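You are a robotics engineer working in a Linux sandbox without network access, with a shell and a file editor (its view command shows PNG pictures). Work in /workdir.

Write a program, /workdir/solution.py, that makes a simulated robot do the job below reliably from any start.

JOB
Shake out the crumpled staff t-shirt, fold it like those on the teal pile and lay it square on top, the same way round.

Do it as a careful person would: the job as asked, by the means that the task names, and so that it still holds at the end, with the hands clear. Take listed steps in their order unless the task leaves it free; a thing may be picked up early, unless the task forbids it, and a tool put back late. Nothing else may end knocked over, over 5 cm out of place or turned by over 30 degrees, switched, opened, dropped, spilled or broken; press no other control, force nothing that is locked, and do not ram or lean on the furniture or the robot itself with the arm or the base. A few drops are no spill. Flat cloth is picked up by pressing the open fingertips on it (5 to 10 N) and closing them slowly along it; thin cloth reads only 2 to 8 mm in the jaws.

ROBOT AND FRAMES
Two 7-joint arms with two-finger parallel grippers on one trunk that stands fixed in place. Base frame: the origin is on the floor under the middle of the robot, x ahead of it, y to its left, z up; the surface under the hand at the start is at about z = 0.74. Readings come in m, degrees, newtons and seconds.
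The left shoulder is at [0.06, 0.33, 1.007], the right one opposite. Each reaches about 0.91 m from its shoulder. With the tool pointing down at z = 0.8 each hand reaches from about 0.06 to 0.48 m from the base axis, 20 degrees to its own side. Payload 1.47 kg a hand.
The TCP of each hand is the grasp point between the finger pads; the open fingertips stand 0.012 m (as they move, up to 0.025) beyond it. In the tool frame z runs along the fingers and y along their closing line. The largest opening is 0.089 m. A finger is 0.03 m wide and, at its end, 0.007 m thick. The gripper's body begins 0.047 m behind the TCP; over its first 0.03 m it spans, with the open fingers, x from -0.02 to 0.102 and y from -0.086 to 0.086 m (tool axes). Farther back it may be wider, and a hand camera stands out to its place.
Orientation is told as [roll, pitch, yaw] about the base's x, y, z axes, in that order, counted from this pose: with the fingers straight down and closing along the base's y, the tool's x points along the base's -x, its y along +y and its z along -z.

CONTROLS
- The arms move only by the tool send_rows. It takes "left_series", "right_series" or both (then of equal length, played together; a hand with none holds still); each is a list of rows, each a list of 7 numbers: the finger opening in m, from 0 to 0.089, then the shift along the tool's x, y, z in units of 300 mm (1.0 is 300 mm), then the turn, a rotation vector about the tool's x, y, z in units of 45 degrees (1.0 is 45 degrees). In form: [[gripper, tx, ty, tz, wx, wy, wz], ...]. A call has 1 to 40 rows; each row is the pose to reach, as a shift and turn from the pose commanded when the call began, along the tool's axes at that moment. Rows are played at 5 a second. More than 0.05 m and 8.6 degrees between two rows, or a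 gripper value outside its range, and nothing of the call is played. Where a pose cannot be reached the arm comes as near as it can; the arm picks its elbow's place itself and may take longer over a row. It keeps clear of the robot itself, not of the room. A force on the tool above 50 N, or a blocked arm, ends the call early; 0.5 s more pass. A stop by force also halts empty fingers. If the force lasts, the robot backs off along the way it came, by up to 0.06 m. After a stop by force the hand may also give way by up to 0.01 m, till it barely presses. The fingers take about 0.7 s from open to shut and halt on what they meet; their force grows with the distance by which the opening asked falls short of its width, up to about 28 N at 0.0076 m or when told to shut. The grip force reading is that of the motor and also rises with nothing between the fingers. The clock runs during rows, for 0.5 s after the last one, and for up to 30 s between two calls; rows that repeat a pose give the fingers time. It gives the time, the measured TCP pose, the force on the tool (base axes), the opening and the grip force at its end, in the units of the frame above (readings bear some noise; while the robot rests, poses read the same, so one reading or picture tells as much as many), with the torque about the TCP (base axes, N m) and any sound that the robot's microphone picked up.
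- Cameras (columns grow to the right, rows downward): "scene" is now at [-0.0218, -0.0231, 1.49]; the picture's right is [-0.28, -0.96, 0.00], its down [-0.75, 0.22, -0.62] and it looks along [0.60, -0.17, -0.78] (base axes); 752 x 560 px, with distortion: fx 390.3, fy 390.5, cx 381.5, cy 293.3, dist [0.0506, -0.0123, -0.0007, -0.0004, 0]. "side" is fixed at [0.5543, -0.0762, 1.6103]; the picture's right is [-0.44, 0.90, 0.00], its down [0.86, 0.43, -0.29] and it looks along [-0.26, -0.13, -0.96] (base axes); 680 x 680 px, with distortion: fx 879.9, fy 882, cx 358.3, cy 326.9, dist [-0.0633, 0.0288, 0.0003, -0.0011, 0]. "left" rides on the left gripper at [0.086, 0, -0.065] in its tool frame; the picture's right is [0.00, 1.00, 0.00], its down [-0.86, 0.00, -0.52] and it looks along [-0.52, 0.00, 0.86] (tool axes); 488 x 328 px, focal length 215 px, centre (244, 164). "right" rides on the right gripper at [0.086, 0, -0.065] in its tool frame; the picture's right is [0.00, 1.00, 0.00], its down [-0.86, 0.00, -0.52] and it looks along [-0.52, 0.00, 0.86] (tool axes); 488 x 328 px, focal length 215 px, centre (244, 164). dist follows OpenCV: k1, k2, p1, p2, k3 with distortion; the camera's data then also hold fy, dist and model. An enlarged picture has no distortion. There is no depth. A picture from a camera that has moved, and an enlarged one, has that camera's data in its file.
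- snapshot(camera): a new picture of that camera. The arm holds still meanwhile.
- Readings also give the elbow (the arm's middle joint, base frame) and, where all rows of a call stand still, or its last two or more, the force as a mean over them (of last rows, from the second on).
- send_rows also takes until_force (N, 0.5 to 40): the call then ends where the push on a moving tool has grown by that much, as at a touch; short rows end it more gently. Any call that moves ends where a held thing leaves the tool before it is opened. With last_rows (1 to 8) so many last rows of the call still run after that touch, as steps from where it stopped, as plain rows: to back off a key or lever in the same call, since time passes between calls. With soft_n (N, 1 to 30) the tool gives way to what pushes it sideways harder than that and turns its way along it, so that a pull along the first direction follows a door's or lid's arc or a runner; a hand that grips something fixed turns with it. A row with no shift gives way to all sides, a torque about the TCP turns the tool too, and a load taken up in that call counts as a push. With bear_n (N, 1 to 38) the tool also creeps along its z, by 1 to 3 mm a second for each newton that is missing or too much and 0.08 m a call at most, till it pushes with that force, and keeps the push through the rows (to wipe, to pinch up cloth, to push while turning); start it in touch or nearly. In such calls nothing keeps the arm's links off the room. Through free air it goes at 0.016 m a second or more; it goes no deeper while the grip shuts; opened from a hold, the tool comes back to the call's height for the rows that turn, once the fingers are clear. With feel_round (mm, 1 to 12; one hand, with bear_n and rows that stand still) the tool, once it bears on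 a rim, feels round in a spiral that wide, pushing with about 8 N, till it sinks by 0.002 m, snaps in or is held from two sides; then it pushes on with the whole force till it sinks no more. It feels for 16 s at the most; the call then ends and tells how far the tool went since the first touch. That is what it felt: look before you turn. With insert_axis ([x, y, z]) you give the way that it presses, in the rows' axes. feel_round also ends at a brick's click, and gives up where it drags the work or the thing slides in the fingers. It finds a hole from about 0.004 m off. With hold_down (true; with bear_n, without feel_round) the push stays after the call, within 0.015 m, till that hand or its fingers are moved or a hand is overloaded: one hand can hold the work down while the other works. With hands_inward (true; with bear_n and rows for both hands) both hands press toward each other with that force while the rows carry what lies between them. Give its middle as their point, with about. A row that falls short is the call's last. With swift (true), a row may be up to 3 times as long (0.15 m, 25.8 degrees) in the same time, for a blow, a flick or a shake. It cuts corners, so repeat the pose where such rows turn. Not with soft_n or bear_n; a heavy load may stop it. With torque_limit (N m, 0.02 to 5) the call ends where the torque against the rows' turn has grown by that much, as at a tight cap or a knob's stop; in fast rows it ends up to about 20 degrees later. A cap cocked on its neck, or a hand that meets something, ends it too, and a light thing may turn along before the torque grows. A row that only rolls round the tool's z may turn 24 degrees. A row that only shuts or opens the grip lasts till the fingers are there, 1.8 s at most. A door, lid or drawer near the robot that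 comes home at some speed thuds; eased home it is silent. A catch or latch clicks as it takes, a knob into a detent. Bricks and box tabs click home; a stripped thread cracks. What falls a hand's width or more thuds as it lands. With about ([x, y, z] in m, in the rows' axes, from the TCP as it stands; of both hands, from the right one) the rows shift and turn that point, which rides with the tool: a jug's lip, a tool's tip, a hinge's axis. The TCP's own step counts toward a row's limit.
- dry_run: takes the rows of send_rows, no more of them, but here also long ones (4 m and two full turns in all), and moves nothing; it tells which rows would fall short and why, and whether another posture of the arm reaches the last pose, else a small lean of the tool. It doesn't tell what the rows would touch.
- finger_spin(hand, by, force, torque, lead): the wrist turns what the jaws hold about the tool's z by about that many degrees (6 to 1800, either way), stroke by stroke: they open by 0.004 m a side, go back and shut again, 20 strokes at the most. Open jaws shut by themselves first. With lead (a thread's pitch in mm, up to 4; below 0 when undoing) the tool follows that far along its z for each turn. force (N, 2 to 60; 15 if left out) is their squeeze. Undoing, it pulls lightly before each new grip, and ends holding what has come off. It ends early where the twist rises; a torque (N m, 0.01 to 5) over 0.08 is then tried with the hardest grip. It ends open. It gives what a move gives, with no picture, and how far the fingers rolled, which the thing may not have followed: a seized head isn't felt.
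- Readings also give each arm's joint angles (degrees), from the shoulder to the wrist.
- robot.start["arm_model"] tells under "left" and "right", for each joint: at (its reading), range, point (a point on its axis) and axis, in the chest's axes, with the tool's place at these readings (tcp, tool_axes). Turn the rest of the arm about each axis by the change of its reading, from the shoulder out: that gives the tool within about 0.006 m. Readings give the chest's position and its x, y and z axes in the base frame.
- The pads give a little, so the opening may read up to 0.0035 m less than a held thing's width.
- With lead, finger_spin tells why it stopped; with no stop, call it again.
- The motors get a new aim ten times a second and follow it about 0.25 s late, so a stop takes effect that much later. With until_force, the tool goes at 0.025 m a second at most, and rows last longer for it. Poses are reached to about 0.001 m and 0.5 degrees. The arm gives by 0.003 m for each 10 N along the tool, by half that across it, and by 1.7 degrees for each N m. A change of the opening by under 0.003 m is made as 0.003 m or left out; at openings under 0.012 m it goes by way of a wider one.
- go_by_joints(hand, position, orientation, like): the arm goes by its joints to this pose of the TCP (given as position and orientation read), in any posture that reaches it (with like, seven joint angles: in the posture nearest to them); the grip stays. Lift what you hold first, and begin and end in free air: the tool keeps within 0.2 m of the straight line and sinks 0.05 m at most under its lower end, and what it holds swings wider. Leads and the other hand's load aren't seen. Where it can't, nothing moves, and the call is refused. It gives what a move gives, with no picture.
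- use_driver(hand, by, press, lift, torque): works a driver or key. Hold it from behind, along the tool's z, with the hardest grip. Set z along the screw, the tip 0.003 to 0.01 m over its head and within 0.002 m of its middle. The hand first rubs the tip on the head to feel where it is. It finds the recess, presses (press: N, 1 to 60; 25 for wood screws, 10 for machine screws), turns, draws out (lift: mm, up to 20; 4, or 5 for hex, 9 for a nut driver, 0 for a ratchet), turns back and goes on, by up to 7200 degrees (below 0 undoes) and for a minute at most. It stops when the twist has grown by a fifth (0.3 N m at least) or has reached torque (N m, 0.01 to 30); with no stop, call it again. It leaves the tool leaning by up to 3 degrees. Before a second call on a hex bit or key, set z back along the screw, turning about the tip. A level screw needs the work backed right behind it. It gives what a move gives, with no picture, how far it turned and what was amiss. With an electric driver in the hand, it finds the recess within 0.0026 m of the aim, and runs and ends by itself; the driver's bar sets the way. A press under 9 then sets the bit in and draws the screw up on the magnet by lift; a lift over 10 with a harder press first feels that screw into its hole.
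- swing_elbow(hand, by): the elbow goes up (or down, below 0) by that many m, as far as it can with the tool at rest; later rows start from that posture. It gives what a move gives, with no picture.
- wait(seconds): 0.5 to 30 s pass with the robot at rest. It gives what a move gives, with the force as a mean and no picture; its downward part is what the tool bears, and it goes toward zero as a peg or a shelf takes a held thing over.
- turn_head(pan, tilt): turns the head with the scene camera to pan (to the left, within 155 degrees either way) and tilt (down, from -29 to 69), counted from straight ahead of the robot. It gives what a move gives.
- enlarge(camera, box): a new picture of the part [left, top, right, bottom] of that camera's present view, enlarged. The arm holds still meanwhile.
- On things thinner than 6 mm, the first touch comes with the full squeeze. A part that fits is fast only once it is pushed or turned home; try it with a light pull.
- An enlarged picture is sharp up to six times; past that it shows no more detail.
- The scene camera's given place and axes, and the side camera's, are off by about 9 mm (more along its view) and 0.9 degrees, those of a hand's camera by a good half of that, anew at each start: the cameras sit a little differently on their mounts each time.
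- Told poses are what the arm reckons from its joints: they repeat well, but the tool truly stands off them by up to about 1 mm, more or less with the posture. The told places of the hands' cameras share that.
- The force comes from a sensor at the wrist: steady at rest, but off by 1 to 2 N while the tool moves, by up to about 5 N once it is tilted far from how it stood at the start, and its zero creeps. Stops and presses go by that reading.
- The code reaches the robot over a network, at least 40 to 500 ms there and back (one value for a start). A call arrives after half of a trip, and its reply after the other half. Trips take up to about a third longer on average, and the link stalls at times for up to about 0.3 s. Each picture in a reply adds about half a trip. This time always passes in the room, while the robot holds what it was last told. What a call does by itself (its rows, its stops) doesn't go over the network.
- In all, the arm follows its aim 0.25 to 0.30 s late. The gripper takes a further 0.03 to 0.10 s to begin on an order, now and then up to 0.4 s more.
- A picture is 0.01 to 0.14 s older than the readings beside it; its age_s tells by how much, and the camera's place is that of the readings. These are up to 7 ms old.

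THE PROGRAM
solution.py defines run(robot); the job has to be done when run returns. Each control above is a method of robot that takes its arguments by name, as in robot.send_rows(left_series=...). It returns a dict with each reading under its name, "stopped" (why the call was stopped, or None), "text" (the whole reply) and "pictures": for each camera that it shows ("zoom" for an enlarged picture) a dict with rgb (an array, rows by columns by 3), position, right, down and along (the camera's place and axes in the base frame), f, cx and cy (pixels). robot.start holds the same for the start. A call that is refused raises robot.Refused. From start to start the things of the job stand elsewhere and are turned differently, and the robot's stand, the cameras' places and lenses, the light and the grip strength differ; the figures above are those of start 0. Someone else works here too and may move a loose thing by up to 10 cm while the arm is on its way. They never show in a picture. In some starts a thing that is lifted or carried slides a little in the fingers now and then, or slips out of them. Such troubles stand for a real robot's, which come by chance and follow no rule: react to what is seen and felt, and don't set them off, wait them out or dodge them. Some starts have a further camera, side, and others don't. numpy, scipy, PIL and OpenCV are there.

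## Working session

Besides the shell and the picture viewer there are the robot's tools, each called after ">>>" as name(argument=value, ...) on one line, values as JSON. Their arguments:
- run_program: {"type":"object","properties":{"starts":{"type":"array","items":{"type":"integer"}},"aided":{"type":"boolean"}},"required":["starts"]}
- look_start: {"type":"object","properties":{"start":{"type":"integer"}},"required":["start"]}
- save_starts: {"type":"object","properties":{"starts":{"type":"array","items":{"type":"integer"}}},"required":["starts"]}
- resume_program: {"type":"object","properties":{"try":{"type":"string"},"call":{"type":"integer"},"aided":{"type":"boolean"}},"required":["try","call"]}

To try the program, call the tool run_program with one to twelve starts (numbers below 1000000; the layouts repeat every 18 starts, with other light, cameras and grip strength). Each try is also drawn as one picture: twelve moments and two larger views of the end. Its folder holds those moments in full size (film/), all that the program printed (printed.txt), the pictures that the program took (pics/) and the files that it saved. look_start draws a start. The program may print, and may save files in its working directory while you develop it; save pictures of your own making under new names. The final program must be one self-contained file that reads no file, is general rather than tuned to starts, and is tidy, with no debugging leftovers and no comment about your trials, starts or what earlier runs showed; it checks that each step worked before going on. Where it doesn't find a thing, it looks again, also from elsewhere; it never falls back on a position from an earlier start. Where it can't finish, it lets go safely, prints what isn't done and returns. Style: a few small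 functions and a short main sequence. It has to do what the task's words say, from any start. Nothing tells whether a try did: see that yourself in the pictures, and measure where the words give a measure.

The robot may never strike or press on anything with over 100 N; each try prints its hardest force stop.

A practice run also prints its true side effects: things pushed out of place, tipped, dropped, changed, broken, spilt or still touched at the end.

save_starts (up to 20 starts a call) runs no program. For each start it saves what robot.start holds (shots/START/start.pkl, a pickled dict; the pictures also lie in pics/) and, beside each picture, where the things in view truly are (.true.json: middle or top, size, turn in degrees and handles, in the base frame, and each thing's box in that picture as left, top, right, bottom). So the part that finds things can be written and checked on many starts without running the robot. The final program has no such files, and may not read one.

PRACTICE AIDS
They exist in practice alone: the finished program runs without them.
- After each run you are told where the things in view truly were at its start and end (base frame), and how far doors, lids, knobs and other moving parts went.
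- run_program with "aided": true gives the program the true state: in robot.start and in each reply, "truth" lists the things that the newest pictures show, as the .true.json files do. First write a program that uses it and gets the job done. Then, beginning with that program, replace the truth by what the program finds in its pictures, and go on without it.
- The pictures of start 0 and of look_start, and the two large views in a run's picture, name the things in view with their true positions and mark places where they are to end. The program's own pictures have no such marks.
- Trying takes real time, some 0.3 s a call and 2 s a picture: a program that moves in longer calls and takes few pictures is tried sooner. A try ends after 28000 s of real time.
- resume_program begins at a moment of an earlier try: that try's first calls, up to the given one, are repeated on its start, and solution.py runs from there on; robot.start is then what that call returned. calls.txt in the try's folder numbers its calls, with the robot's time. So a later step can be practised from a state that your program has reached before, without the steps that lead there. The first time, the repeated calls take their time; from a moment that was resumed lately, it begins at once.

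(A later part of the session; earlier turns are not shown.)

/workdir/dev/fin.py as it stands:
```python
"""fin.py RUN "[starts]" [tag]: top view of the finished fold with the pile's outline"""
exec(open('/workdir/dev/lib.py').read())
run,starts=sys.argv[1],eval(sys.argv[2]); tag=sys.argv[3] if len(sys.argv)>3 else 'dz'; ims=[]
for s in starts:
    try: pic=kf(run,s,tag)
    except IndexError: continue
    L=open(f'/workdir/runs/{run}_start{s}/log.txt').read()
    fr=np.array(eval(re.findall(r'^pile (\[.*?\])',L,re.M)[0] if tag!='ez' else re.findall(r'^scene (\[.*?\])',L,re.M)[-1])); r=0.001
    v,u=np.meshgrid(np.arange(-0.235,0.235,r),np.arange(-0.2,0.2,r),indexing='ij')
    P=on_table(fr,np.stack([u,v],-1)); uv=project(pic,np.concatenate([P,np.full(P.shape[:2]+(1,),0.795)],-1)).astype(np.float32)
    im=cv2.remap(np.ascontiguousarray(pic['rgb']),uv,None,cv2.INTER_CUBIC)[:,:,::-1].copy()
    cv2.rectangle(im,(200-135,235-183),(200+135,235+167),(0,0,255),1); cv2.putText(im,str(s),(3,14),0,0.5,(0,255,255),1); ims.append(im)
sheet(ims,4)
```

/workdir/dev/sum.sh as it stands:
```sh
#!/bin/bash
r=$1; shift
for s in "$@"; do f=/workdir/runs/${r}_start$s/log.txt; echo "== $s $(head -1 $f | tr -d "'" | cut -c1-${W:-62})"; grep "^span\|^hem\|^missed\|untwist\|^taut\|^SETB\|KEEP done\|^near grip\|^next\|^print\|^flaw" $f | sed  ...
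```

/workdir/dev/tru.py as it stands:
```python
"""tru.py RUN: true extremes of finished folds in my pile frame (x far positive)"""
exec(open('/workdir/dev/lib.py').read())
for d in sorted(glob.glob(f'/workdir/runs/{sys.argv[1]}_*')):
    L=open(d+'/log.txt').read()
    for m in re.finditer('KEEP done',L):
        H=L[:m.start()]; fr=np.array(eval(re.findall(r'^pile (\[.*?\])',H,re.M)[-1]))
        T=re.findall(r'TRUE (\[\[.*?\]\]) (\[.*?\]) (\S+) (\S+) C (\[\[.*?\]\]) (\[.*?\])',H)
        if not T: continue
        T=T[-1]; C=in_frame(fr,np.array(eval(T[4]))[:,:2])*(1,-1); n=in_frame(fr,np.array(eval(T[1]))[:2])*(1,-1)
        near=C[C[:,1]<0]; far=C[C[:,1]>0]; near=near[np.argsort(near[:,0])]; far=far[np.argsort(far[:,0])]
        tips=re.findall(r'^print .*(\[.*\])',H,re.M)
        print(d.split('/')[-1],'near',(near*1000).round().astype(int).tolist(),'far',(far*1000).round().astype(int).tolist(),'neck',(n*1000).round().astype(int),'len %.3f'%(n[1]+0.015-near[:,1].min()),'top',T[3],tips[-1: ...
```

>>> run_program(starts=[144,151,154,158,159,161,148,155,150,152,153,160], aided=true)

```text
start 144: the program ran to its end; ended at 441 s after 168 calls; force stops 0; side effects: none; picture: runs/018_start144/film.png
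truly, at the start (base frame, m): teal staff t-shirt middle [0.521, -0.181, 0.782], its own corners (two of the hem, then the upper outer ends) [[0.524, -0.118, 0.742], [0.443, -0.135, 0.741], [0.524, -0.253, 0.741], [0.488, -0.032, 0.741]], the middle of its top edge [0.547, -0.191, 0.747], 13% lying open; folded teal t-shirt middle [0.475, -0.574, 0.769], turned -89.0 degrees; folded teal t-shirt middle [0.481, -0.582, 0.749], turned -91.0 degrees
truly, at the end (base frame, m): teal staff t-shirt middle [0.711, -0.003, 0.75], its own corners (two of the hem, then the upper outer ends) [[0.49, -0.286, 0.742], [0.731, -0.328, 0.745], [0.589, 0.169, 0.748], [0.723, -0.089, 0.764]], the middle of its top edge [0.798, 0.28, 0.76], 52% lying open; folded teal t-shirt middle [0.476, -0.576, 0.769], turned -92.0 degrees; folded teal t-shirt middle [0.479, -0.575, 0.749], turned -91.0 degrees
EXC TimeUp()

start 151: the program ran to its end; ended at 223 s after 86 calls; force stops 0; side effects: none; picture: runs/018_start151/film.png
truly, at the start (base frame, m): teal staff t-shirt middle [0.506, -0.197, 0.782], its own corners (two of the hem, then the upper outer ends) [[0.48, -0.139, 0.742], [0.415, -0.19, 0.741], [0.541, -0.26, 0.741], [0.41, -0.078, 0.741]], the middle of its top edge [0.534, -0.194, 0.748], 13% lying open
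truly, at the end (base frame, m): teal staff t-shirt middle [0.425, -0.576, 0.793], its own corners (two of the hem, then the upper outer ends) [[0.509, -0.576, 0.797], [0.505, -0.624, 0.801], [0.491, -0.602, 0.789], [0.497, -0.645, 0.782]], the middle of its top edge [0.619, -0.581, 0.781], 29% lying open; folded teal t-shirt middle [0.47, -0.576, 0.769], turned -90.0 degrees; folded teal t-shirt middle [0.476, -0.575, 0.749], turned -91.0 degrees

start 154: the program ran to its end; ended at 423 s after 160 calls; force stops 0; side effects: none; picture: runs/018_start154/film.png
truly, at the start (base frame, m): teal staff t-shirt middle [0.464, 0.168, 0.782], its own corners (two of the hem, then the upper outer ends) [[0.467, 0.231, 0.742], [0.386, 0.214, 0.741], [0.467, 0.096, 0.741], [0.432, 0.317, 0.741]], the middle of its top edge [0.49, 0.158, 0.748], 13% lying open; folded teal t-shirt middle [0.425, -0.324, 0.769], turned -89.0 degrees; folded teal t-shirt middle [0.431, -0.332, 0.749], turned -91.0 degrees
truly, at the end (base frame, m): teal staff t-shirt middle [0.698, 0.237, 0.748], its own corners (two of the hem, then the upper outer ends) [[0.769, 0.544, 0.741], [0.516, 0.241, 0.742], [0.802, -0.129, 0.747], [0.47, 0.44, 0.742]], the middle of its top edge [0.538, 0.073, 0.742], 53% lying open
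EXC TimeUp()

start 158: the program ran to its end; ended at 234 s after 84 calls; force stops 0; side effects: none; picture: runs/018_start158/film.png
truly, at the start (base frame, m): teal staff t-shirt middle [0.562, -0.162, 0.782], its own corners (two of the hem, then the upper outer ends) [[0.549, -0.1, 0.742], [0.475, -0.137, 0.741], [0.583, -0.231, 0.741], [0.493, -0.025, 0.741]], the middle of its top edge [0.59, -0.165, 0.747], 13% lying open; folded teal t-shirt middle [0.525, -0.524, 0.769], turned -89.0 degrees; folded teal t-shirt middle [0.531, -0.532, 0.749], turned -91.0 degrees
truly, at the end (base frame, m): teal staff t-shirt middle [0.492, -0.536, 0.793], its own corners (two of the hem, then the upper outer ends) [[0.599, -0.548, 0.781], [0.619, -0.592, 0.785], [0.552, -0.522, 0.798], [0.579, -0.578, 0.78]], the middle of its top edge [0.678, -0.536, 0.781], 29% lying open

start 159: the program ran to its end; ended at 223 s after 83 calls; force stops 0; side effects: none; picture: runs/018_start159/film.png
truly, at the start (base frame, m): teal staff t-shirt middle [0.597, -0.154, 0.782], its own corners (two of the hem, then the upper outer ends) [[0.558, -0.104, 0.742], [0.507, -0.169, 0.741], [0.645, -0.207, 0.741], [0.475, -0.061, 0.741]], the middle of its top edge [0.623, -0.144, 0.747], 13% lying open
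truly, at the end (base frame, m): teal staff t-shirt middle [0.522, -0.525, 0.792], its own corners (two of the hem, then the upper outer ends) [[0.602, -0.524, 0.796], [0.621, -0.579, 0.79], [0.597, -0.533, 0.796], [0.612, -0.592, 0.78]], the middle of its top edge [0.721, -0.536, 0.781], 29% lying open

start 161: the program ran to its end; ended at 225 s after 83 calls; force stops 0; side effects: none; picture: runs/018_start161/film.png
truly, at the start (base frame, m): teal staff t-shirt middle [0.632, -0.175, 0.782], its own corners (two of the hem, then the upper outer ends) [[0.635, -0.112, 0.742], [0.554, -0.129, 0.741], [0.635, -0.248, 0.741], [0.6, -0.026, 0.741]], the middle of its top edge [0.658, -0.185, 0.748], 13% lying open
truly, at the end (base frame, m): teal staff t-shirt middle [0.534, -0.58, 0.793], its own corners (two of the hem, then the upper outer ends) [[0.598, -0.588, 0.792], [0.644, -0.645, 0.785], [0.574, -0.554, 0.797], [0.651, -0.636, 0.78]], the middle of its top edge [0.729, -0.607, 0.781], 29% lying open

start 148: the program ran to its end; ended at 225 s after 89 calls; force stops 0; side effects: none; picture: runs/018_start148/film.png
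truly, at the start (base frame, m): teal staff t-shirt middle [0.467, 0.002, 0.782], its own corners (two of the hem, then the upper outer ends) [[0.433, 0.055, 0.742], [0.376, -0.005, 0.741], [0.511, -0.056, 0.741], [0.354, 0.105, 0.741]], the middle of its top edge [0.494, 0.009, 0.748], 13% lying open
truly, at the end (base frame, m): teal staff t-shirt middle [0.398, -0.434, 0.792], its own corners (two of the hem, then the upper outer ends) [[0.521, -0.412, 0.781], [0.529, -0.505, 0.781], [0.455, -0.438, 0.8], [0.486, -0.481, 0.78]], the middle of its top edge [0.567, -0.429, 0.781], 27% lying open; folded teal t-shirt middle [0.428, -0.428, 0.769], turned -89.0 degrees; folded teal t-shirt middle [0.436, -0.426, 0.749], turned -91.0 degrees

start 155: the program ran to its end; ended at 215 s after 87 calls; force stops 0; side effects: none; picture: runs/018_start155/film.png
truly, at the start (base frame, m): teal staff t-shirt middle [0.472, -0.066, 0.782], its own corners (two of the hem, then the upper outer ends) [[0.471, -0.003, 0.742], [0.391, -0.024, 0.741], [0.479, -0.137, 0.741], [0.43, 0.082, 0.741]], the middle of its top edge [0.499, -0.073, 0.748], 13% lying open; folded teal t-shirt middle [0.425, -0.524, 0.769], turned -89.0 degrees; folded teal t-shirt middle [0.431, -0.532, 0.749], turned -91.0 degrees
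truly, at the end (base frame, m): teal staff t-shirt middle [0.402, -0.541, 0.791], its own corners (two of the hem, then the upper outer ends) [[0.534, -0.509, 0.781], [0.527, -0.623, 0.781], [0.431, -0.561, 0.786], [0.471, -0.591, 0.78]], the middle of its top edge [0.584, -0.535, 0.781], 28% lying open; folded teal t-shirt middle [0.432, -0.528, 0.769], turned -89.0 degrees; folded teal t-shirt middle [0.439, -0.526, 0.749], turned -91.0 degrees

start 150: the program ran to its end; ended at 206 s after 83 calls; force stops 0; side effects: none; picture: runs/018_start150/film.png
truly, at the start (base frame, m): teal staff t-shirt middle [0.416, 0.263, 0.782], its own corners (two of the hem, then the upper outer ends) [[0.39, 0.32, 0.742], [0.325, 0.269, 0.741], [0.452, 0.2, 0.741], [0.319, 0.382, 0.741]], the middle of its top edge [0.444, 0.267, 0.748], 13% lying open; folded teal t-shirt middle [0.425, -0.224, 0.769], turned -89.0 degrees; folded teal t-shirt middle [0.431, -0.232, 0.749], turned -91.0 degrees
truly, at the end (base frame, m): teal staff t-shirt middle [0.397, -0.238, 0.791], its own corners (two of the hem, then the upper outer ends) [[0.541, -0.195, 0.781], [0.517, -0.316, 0.781], [0.469, -0.224, 0.788], [0.475, -0.3, 0.783]], the middle of its top edge [0.576, -0.226, 0.781], 28% lying open

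start 152: the program ran to its end; ended at 418 s after 152 calls; force stops 0; side effects: none; picture: runs/018_start152/film.png
truly, at the start (base frame, m): teal staff t-shirt middle [0.634, -0.169, 0.782], its own corners (two of the hem, then the upper outer ends) [[0.621, -0.107, 0.742], [0.547, -0.143, 0.741], [0.655, -0.238, 0.741], [0.565, -0.032, 0.741]], the middle of its top edge [0.662, -0.172, 0.748], 13% lying open
truly, at the end (base frame, m): teal staff t-shirt middle [0.717, -0.052, 0.748], its own corners (two of the hem, then the upper outer ends) [[0.495, -0.06, 0.75], [0.734, -0.339, 0.758], [0.49, -0.243, 0.749], [0.798, 0.299, 0.76]], the middle of its top edge [0.578, 0.119, 0.742], 51% lying open
EXC TimeUp()

start 153: the program ran to its end; ended at 409 s after 141 calls; force stops 0; side effects: staff shirt is still touched; picture: runs/018_start153/film.png
truly, at the start (base frame, m): teal staff t-shirt middle [0.536, -0.155, 0.782], its own corners (two of the hem, then the upper outer ends) [[0.505, -0.101, 0.742], [0.445, -0.158, 0.741], [0.577, -0.215, 0.741], [0.429, -0.046, 0.741]], the middle of its top edge [0.563, -0.15, 0.748], 13% lying open; folded teal t-shirt middle [0.525, -0.524, 0.769], turned -89.0 degrees; folded teal t-shirt middle [0.531, -0.532, 0.749], turned -91.0 degrees
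truly, at the end (base frame, m): teal staff t-shirt middle [0.425, 0.216, 0.77], its own corners (two of the hem, then the upper outer ends) [[0.409, -0.058, 0.746], [0.378, -0.092, 0.742], [0.472, 0.126, 0.781], [0.509, 0.292, 0.75]], the middle of its top edge [0.461, 0.443, 0.855], 27% lying open
EXC TimeUp()

start 160: the program ran to its end; ended at 287 s after 100 calls; force stops 0; side effects: none; picture: runs/018_start160/film.png
truly, at the start (base frame, m): teal staff t-shirt middle [0.493, 0.122, 0.782], its own corners (two of the hem, then the upper outer ends) [[0.459, 0.175, 0.742], [0.402, 0.115, 0.741], [0.536, 0.064, 0.741], [0.38, 0.226, 0.741]], the middle of its top edge [0.52, 0.129, 0.748], 13% lying open; folded teal t-shirt middle [0.425, -0.324, 0.769], turned -89.0 degrees; folded teal t-shirt middle [0.431, -0.332, 0.749], turned -91.0 degrees
truly, at the end (base frame, m): teal staff t-shirt middle [0.392, -0.335, 0.793], its own corners (two of the hem, then the upper outer ends) [[0.439, -0.312, 0.795], [0.486, -0.357, 0.793], [0.469, -0.298, 0.795], [0.479, -0.394, 0.781]], the middle of its top edge [0.569, -0.342, 0.781], 27% lying open
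```

```bash
cd /workdir; W=60 dev/sum.sh 018 144 151 154 158 159 161 148 155 150 152 153 160; python3 dev/tru.py 018; grep -h "^returned\|^nopile" runs/018_*/log.txt | tr '\n' ';'; python3 dev/fin.py 018 "[144,151,154,158,159,161,148,155,150,152,153,160]" dz
```

```text
== 144 0 {skew: 0.02, iron: 0, mid: 0.372, drop: 0.012, inset: 0.01
span 0.666;hem 0.004 0.4;print 0.182 [0.183, 0.19] 2.0;near grip 0.006;KEEP done;flaw [-0.007, 0.008] 6.71 [-0.15, 0.151, -0.193, 0.168];SETBACK the shirt does not lie square on the pile;span 0.485;hem 0.019 0.11;next 0.011 0.346 right 258;span 0.692;hem 0.017 0.11;next 0.013 0.617 left 79;span 0.649;
== 151 7 {skew: 0.04, iron: 0, mid: 0.372, drop: 0.012, inset: 0.01
span 0.684;hem 0.003 0.402;print 0.181 [0.185, 0.186] 3.5;print 0.181 [0.184, 0.187] 3.0;near grip 0.006;KEEP done;flaw [-0.001, -0.011] 2.605 [-0.146, 0.146, -0.201, 0.169];
== 154 10 {skew: 0.02, iron: (0.04, 2.5), mid: 0.372, drop: 0.012, 
span 0.664;hem 0.006 0.394;print 0.186 [0.18, 0.178] 4.59;print 0.186 [0.18, 0.178] 4.5;near grip 0.004;KEEP done;flaw [-0.01, -0.01] 10.158 [-0.146, 0.138, -0.24, 0.182];SETBACK the shirt sticks out over the pile;span 0.576;hem 0.016 0.11;next 0.012 0.501 right 284;SETBACK the left hand holds no cloth;span 0.652;
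== 158 14 {skew: 0.04, iron: (0.04, 2.5), mid: 0.372, drop: 0.012, 
span 0.674;hem 0.003 0.401;hem 0.003 0.4;print 0.183 [0.186, 0.187] 0.5;near grip 0.004;KEEP done;flaw [-0.003, -0.013] 5.105 [-0.145, 0.144, -0.195, 0.174];
== 159 15 {skew: 0.02, iron: 0, mid: 0.372, drop: 0.012, inset: 0.0
span 0.679;hem 0.005 0.382;print 0.181 [0.183, 0.189] 0.784;print 0.182 [0.182, 0.188] 0.784;near grip 0.007;KEEP done;flaw [-0.001, -0.011] 1.71 [-0.144, 0.144, -0.196, 0.174];
== 161 17 {skew: 0.04, iron: 0, mid: 0.372, drop: 0.012, inset: 0.0
span 0.613;hem 0.005 0.412;print 0.186 [0.172, 0.18] -3.932;print 0.186 [0.172, 0.18] -3.432;near grip 0.004;KEEP done;flaw [0.002, -0.017] 1.105 [-0.147, 0.148, -0.198, 0.194];
== 148 4 {skew: 0.02, iron: (0.04, 2.5), mid: 0.372, drop: 0.012, i
span 0.652;hem 0.004 0.406;print 0.184 [0.186, 0.187] 0.164;near grip 0.007;KEEP done;flaw [-0.003, -0.004] 5.098 [-0.155, 0.146, -0.191, 0.164];
== 155 11 {skew: 0.04, iron: (0.04, 2.5), mid: 0.372, drop: 0.012, 
span 0.662;hem 0.004 0.376;print 0.184 [0.18, 0.187] 0.284;near grip 0.007;KEEP done;flaw [-0.01, -0.005] 2.158 [-0.145, 0.153, -0.191, 0.173];
== 150 6 {skew: 0.02, iron: 0, mid: 0.372, drop: 0.012, inset: 0.01
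span 0.657;hem 0.003 0.404;print 0.183 [0.19, 0.189] 0.142;near grip 0.007;KEEP done;flaw [-0.014, 0.001] -4.79 [-0.148, 0.154, -0.192, 0.177];
== 152 8 {skew: 0.04, iron: 0, mid: 0.372, drop: 0.012, inset: 0.01
span 0.678;hem 0.004 0.399;print 0.186 [0.18, 0.19] 0.873;print 0.186 [0.182, 0.19] 1.284;near grip 0.004;KEEP done;flaw [0.0, -0.012] 7.657 [-0.147, 0.146, -0.195, 0.172];SETBACK the shirt does not lie square on the pile;span 0.433;hem 0.018 0.11;next 0.018 0.387 left 0;span 0.655;
== 153 9 {skew: 0.02, iron: (0.04, 2.5), mid: 0.372, drop: 0.012, i
span 0.772;hem 0.014 0.216;next 0.022 0.639 left 0;span 0.676;hem 0.005 0.405;hem 0.005 0.402;print 0.185 [0.176, 0.185] -0.216;print 0.186 [0.18, 0.184] 0.284;near grip 0.007;KEEP done;flaw [-0.009, -0.014] 7.711 [-0.149, 0.144, -0.258, 0.185];SETBACK the shirt sticks out over the pile;SETBACK the left hand holds no cloth;
== 160 16 {skew: 0.04, iron: (0.04, 2.5), mid: 0.372, drop: 0.012, 
span 0.762;hem 0.015 0.224;next 0.022 0.638 left 0;span 0.697;hem 0.005 0.402;print 0.188 [0.193, 0.194] 2.358;near grip 0.005;KEEP done;flaw [0.004, -0.028] 5.158 [-0.148, 0.144, -0.193, 0.17];
018_start144 near [[-124, -189], [144, -175]] far [[-148, 148], [155, 128]] neck [ -1 157] len 0.361 top 0.82 ['[0.183, 0.19]']
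018_start148 near [[-125, -182], [136, -166]] far [[-157, 137], [141, 131]] neck [ -3 145] len 0.342 top 0.821 ['[0.186, 0.187]']
018_start150 near [[-125, -171], [139, -168]] far [[-145, 164], [159, 119]] neck [-10 164] len 0.351 top 0.82 ['[0.19, 0.189]']
018_start151 near [[-134, -187], [129, -170]] far [[-146, 151], [144, 116]] neck [ -2 157] len 0.359 top 0.823 ['[0.184, 0.187]']
018_start152 near [[-131, -181], [136, -166]] far [[-138, 159], [149, 131]] neck [  7 167] len 0.363 top 0.823 ['[0.182, 0.19]']
018_start153 near [[-117, -245], [139, -180]] far [[-142, 163], [133, 143]] neck [ 13 170] len 0.430 top 0.836 ['[0.18, 0.184]']
018_start154 near [[-132, -228], [122, -193]] far [[-129, 172], [131, 153]] neck [ -6 170] len 0.413 top 0.828 ['[0.18, 0.178]']
018_start155 near [[-117, -185], [131, -176]] far [[-141, 156], [152, 120]] neck [  2 158] len 0.358 top 0.816 ['[0.18, 0.187]']
018_start158 near [[-116, -172], [136, -172]] far [[-145, 160], [135, 141]] neck [  4 160] len 0.347 top 0.818 ['[0.186, 0.187]']
018_start159 near [[-123, -190], [135, -176]] far [[-137, 159], [152, 115]] neck [ 11 169] len 0.374 top 0.822 ['[0.182, 0.188]']
018_start160 near [[-116, -183], [137, -161]] far [[-141, 157], [140, 158]] neck [  6 157] len 0.355 top 0.827 ['[0.193, 0.194]']
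018_start161 near [[-119, -181], [127, -181]] far [[-123, 171], [154, 127]] neck [ 24 166] len 0.362 top 0.827 ['[0.172, 0.18]']
returned [0.0, 0.004];returned [0.0, 0.005];returned [0.0, 0.004];returned [0.0, 0.005];returned [0.0, 0.002];nopile [0.523, -0.223, 187.461] 0.375;returned [0.0, 0.003];nopile [0.437, -0.186, 184.472] 0.378;returned [0.0, 0.003];returned [0.0, 0.004];returned [0.0, 0.003];returned [0.0, 0.005];returned [0.0, 0.004];returned [0.0, 0.003];
```

View /workdir/dev/m.png

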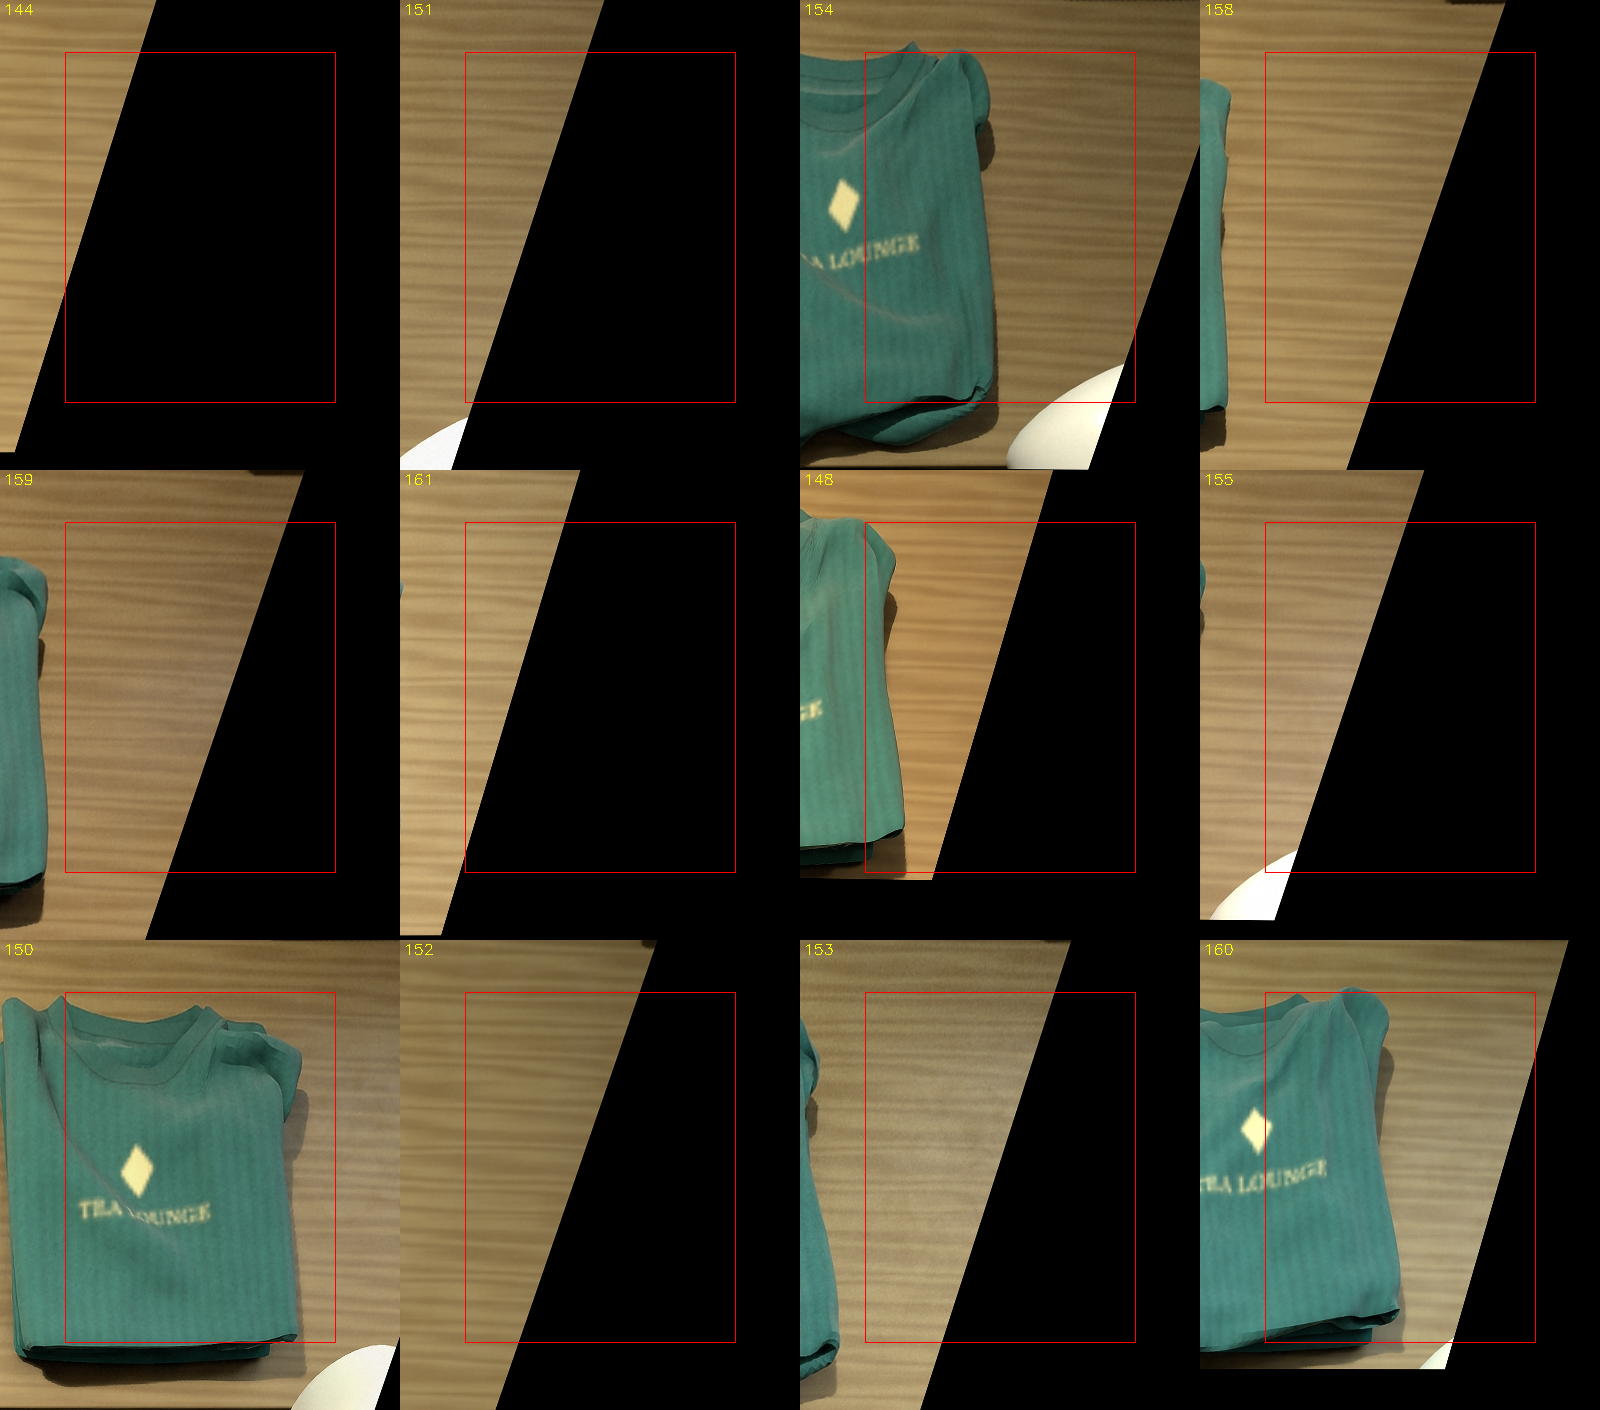

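```bash
cd /workdir && cat dev/fin.py && cat dev/tru.py && cat dev/e14.py && cat dev/dbg.py && cat dev/head.py
```

```text
"""fin.py RUN "[starts]" [tag]: top view of the finished fold with the pile's outline"""
exec(open('/workdir/dev/lib.py').read())
run,starts=sys.argv[1],eval(sys.argv[2]); tag=sys.argv[3] if len(sys.argv)>3 else 'dz'; ims=[]
for s in starts:
    try: pic=kf(run,s,tag)
    except IndexError: continue
    L=open(f'/workdir/runs/{run}_start{s}/log.txt').read()
    fr=np.array(eval(re.findall(r'^pile (\[.*?\])',L,re.M)[0] if tag!='ez' else re.findall(r'^scene (\[.*?\])',L,re.M)[-1])); r=0.001
    v,u=np.meshgrid(np.arange(-0.235,0.235,r),np.arange(-0.2,0.2,r),indexing='ij')
    P=on_table(fr,np.stack([u,v],-1)); uv=project(pic,np.concatenate([P,np.full(P.shape[:2]+(1,),0.795)],-1)).astype(np.float32)
    im=cv2.remap(np.ascontiguousarray(pic['rgb']),uv,None,cv2.INTER_CUBIC)[:,:,::-1].copy()
    cv2.rectangle(im,(200-135,235-183),(200+135,235+167),(0,0,255),1); cv2.putText(im,str(s),(3,14),0,0.5,(0,255,255),1); ims.append(im)
sheet(ims,4)
"""tru.py RUN: true extremes of finished folds in my pile frame (x far positive)"""
exec(open('/workdir/dev/lib.py').read())
for d in sorted(glob.glob(f'/workdir/runs/{sys.argv[1]}_*')):
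    L=open(d+'/log.txt').read()
    for m in re.finditer('KEEP done',L):
        H=L[:m.start()]; fr=np.array(eval(re.findall(r'^pile (\[.*?\])',H,re.M)[-1]))
        T=re.findall(r'TRUE (\[\[.*?\]\]) (\[.*?\]) (\S+) (\S+) C (\[\[.*?\]\]) (\[.*?\])',H)
        if not T: continue
        T=T[-1]; C=in_frame(fr,np.array(eval(T[4]))[:,:2])*(1,-1); n=in_frame(fr,np.array(eval(T[1]))[:2])*(1,-1)
        near=C[C[:,1]<0]; far=C[C[:,1]>0]; near=near[np.argsort(near[:,0])]; far=far[np.argsort(far[:,0])]
        tips=re.findall(r'^print .*(\[.*\])',H,re.M)
        print(d.split('/')[-1],'near',(near*1000).round().astype(int).tolist(),'far',(far*1000).round().astype(int).tolist(),'neck',(n*1000).round().astype(int),'len %.3f'%(n[1]+0.015-near[:,1].min()),'top',T[3],tips[-1:] )
def run(robot):
    g=Rig(robot); k=layout(robot); L=[0,7,10,14,15,17,4,11,6,8,9,16]; i=L.index(k)
    P=dict(skew=(0.02,0.04)[i%2],iron=(0,(0.04,2.5))[i//2%2],mid=0.372,drop=0.012,inset=0.011,pull=0.004,u=(0.138,0.12),end=0.121,dv=0.011,lag=-0.023)
    log(k,P)
    try:
        g.home(); calibrate(g); g.park()
        sc=Scene(g); LIMIT[0]=400
        fault=do_job(g,sc,P); wind_up(g,sc); log('END',fault)
        keep('ez',g.zoom(g.look(),[*sc.pile[:2],PILE_Z],115))
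    except Exception as e:
        log(traceback.format_exc()); print('EXC',repr(e)[:150]); keep('exc',g.look())

# ---- development logging
import time, pickle, traceback
LOG=open('log.txt','w')
def log(*a): print(*[np.round(x,3).tolist() if isinstance(x,(np.ndarray,float)) else x for x in a],file=LOG,flush=True)
_call=Rig.call; _T=[time.time(),0]
LIMIT=[1e9]
class TimeUp(Exception): pass
def _dcall(s,name,**kw):
    if name=='snapshot' and s.reading['clock']>LIMIT[0]:
        LIMIT[0]=1e9; raise TimeUp()
    r=_call(s,name,**kw); _T[1]+=1; q=s.reading
    log(_T[1],name,q.get('clock'),'r%.0f'%(time.time()-_T[0]),*[f"| {h[0]} {np.round(s.tip(h),3).tolist()} F{q[h+'_force']} o{q[h+'_opening']}" for h in HANDS],(r.get('stopped') or '')[:90],'J',[int(x) for h in HANDS for x in q[h+'_joint angles'][:3]]); _T[0]=time.time()
    for l in r['text'].split('\n'):
        if 'short' in l or 'reach' in l: log('   !!',l,q['left_joint angles'],q['right_joint angles'])
    if r.get('truth'): s.truth=r['truth']
    if name=='snapshot' and r.get('truth'):
        for S in r['truth']:
            if 'staff' in S['name']: log('   TRUE',S['own_corners'],S['neck'],S['lies_open'],S['top_z'],'C',S['corners'],S['centre'])
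            else: log('   OTHER',S['name'],S['centre'],S.get('yaw'))
    return r
Rig.call=_dcall
def keep(tag,pic):
    log('KEEP',tag); d=dict(pic); d['rgb']=cv2.imencode('.png',np.ascontiguousarray(pic['rgb']))[1]; pickle.dump(d,open(f'k{_T[1]:03d}_{tag}.pkl','wb')); return pic
HEAPS={(0.521, -0.181): 0, (0.449, 0.064): 1, (0.503, -0.037): 2, (0.511, -0.049): 3, (0.467, 0.002): 4, (0.495, 0.028): 5, (0.416, 0.263): 6, (0.506, -0.197): 7, (0.634, -0.169): 8, (0.536, -0.155): 9, (0.464, 0.168): 10, (0.472, -0.066): 11, (0.654, -0.165): 12, (0.557, -0.032): 13, (0.562, -0.162): 14, (0.597, -0.154): 15, (0.493, 0.122): 16, (0.632, -0.175): 17}
def layout(robot):
    c=[x for x in robot.start['truth'] if 'staff' in x['name']][0]['centre'][:2]
    return min(HEAPS.items(),key=lambda kv:np.hypot(*np.subtract(kv[0],c)))[1]
import cv2
import numpy as np
from scipy import interpolate, ndimage, optimize
from scipy.spatial.transform import Rotation as Rot, Slerp

HANDS = ("left", "right")
SIDE = {"left": 1, "right": -1}
SHOULDER = {hand: np.array([0.06, 0.33 * SIDE[hand], 1.007]) for hand in HANDS}
DOWN = Rot.from_matrix(np.diag([-1.0, 1.0, -1.0]))
ARM_LENGTH, WRIST_OFFSET, WRIST_LENGTH, FINGERTIP = 0.635, 0.076, 0.247, 0.024
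TABLE_Z, PILE_Z, PILE_WIDTH, PILE_LENGTH = 0.74, 0.779, 0.262, 0.333
PANS = (0, 25, -25)
ATTEMPTS, PATIENCE = 6, 1500
```

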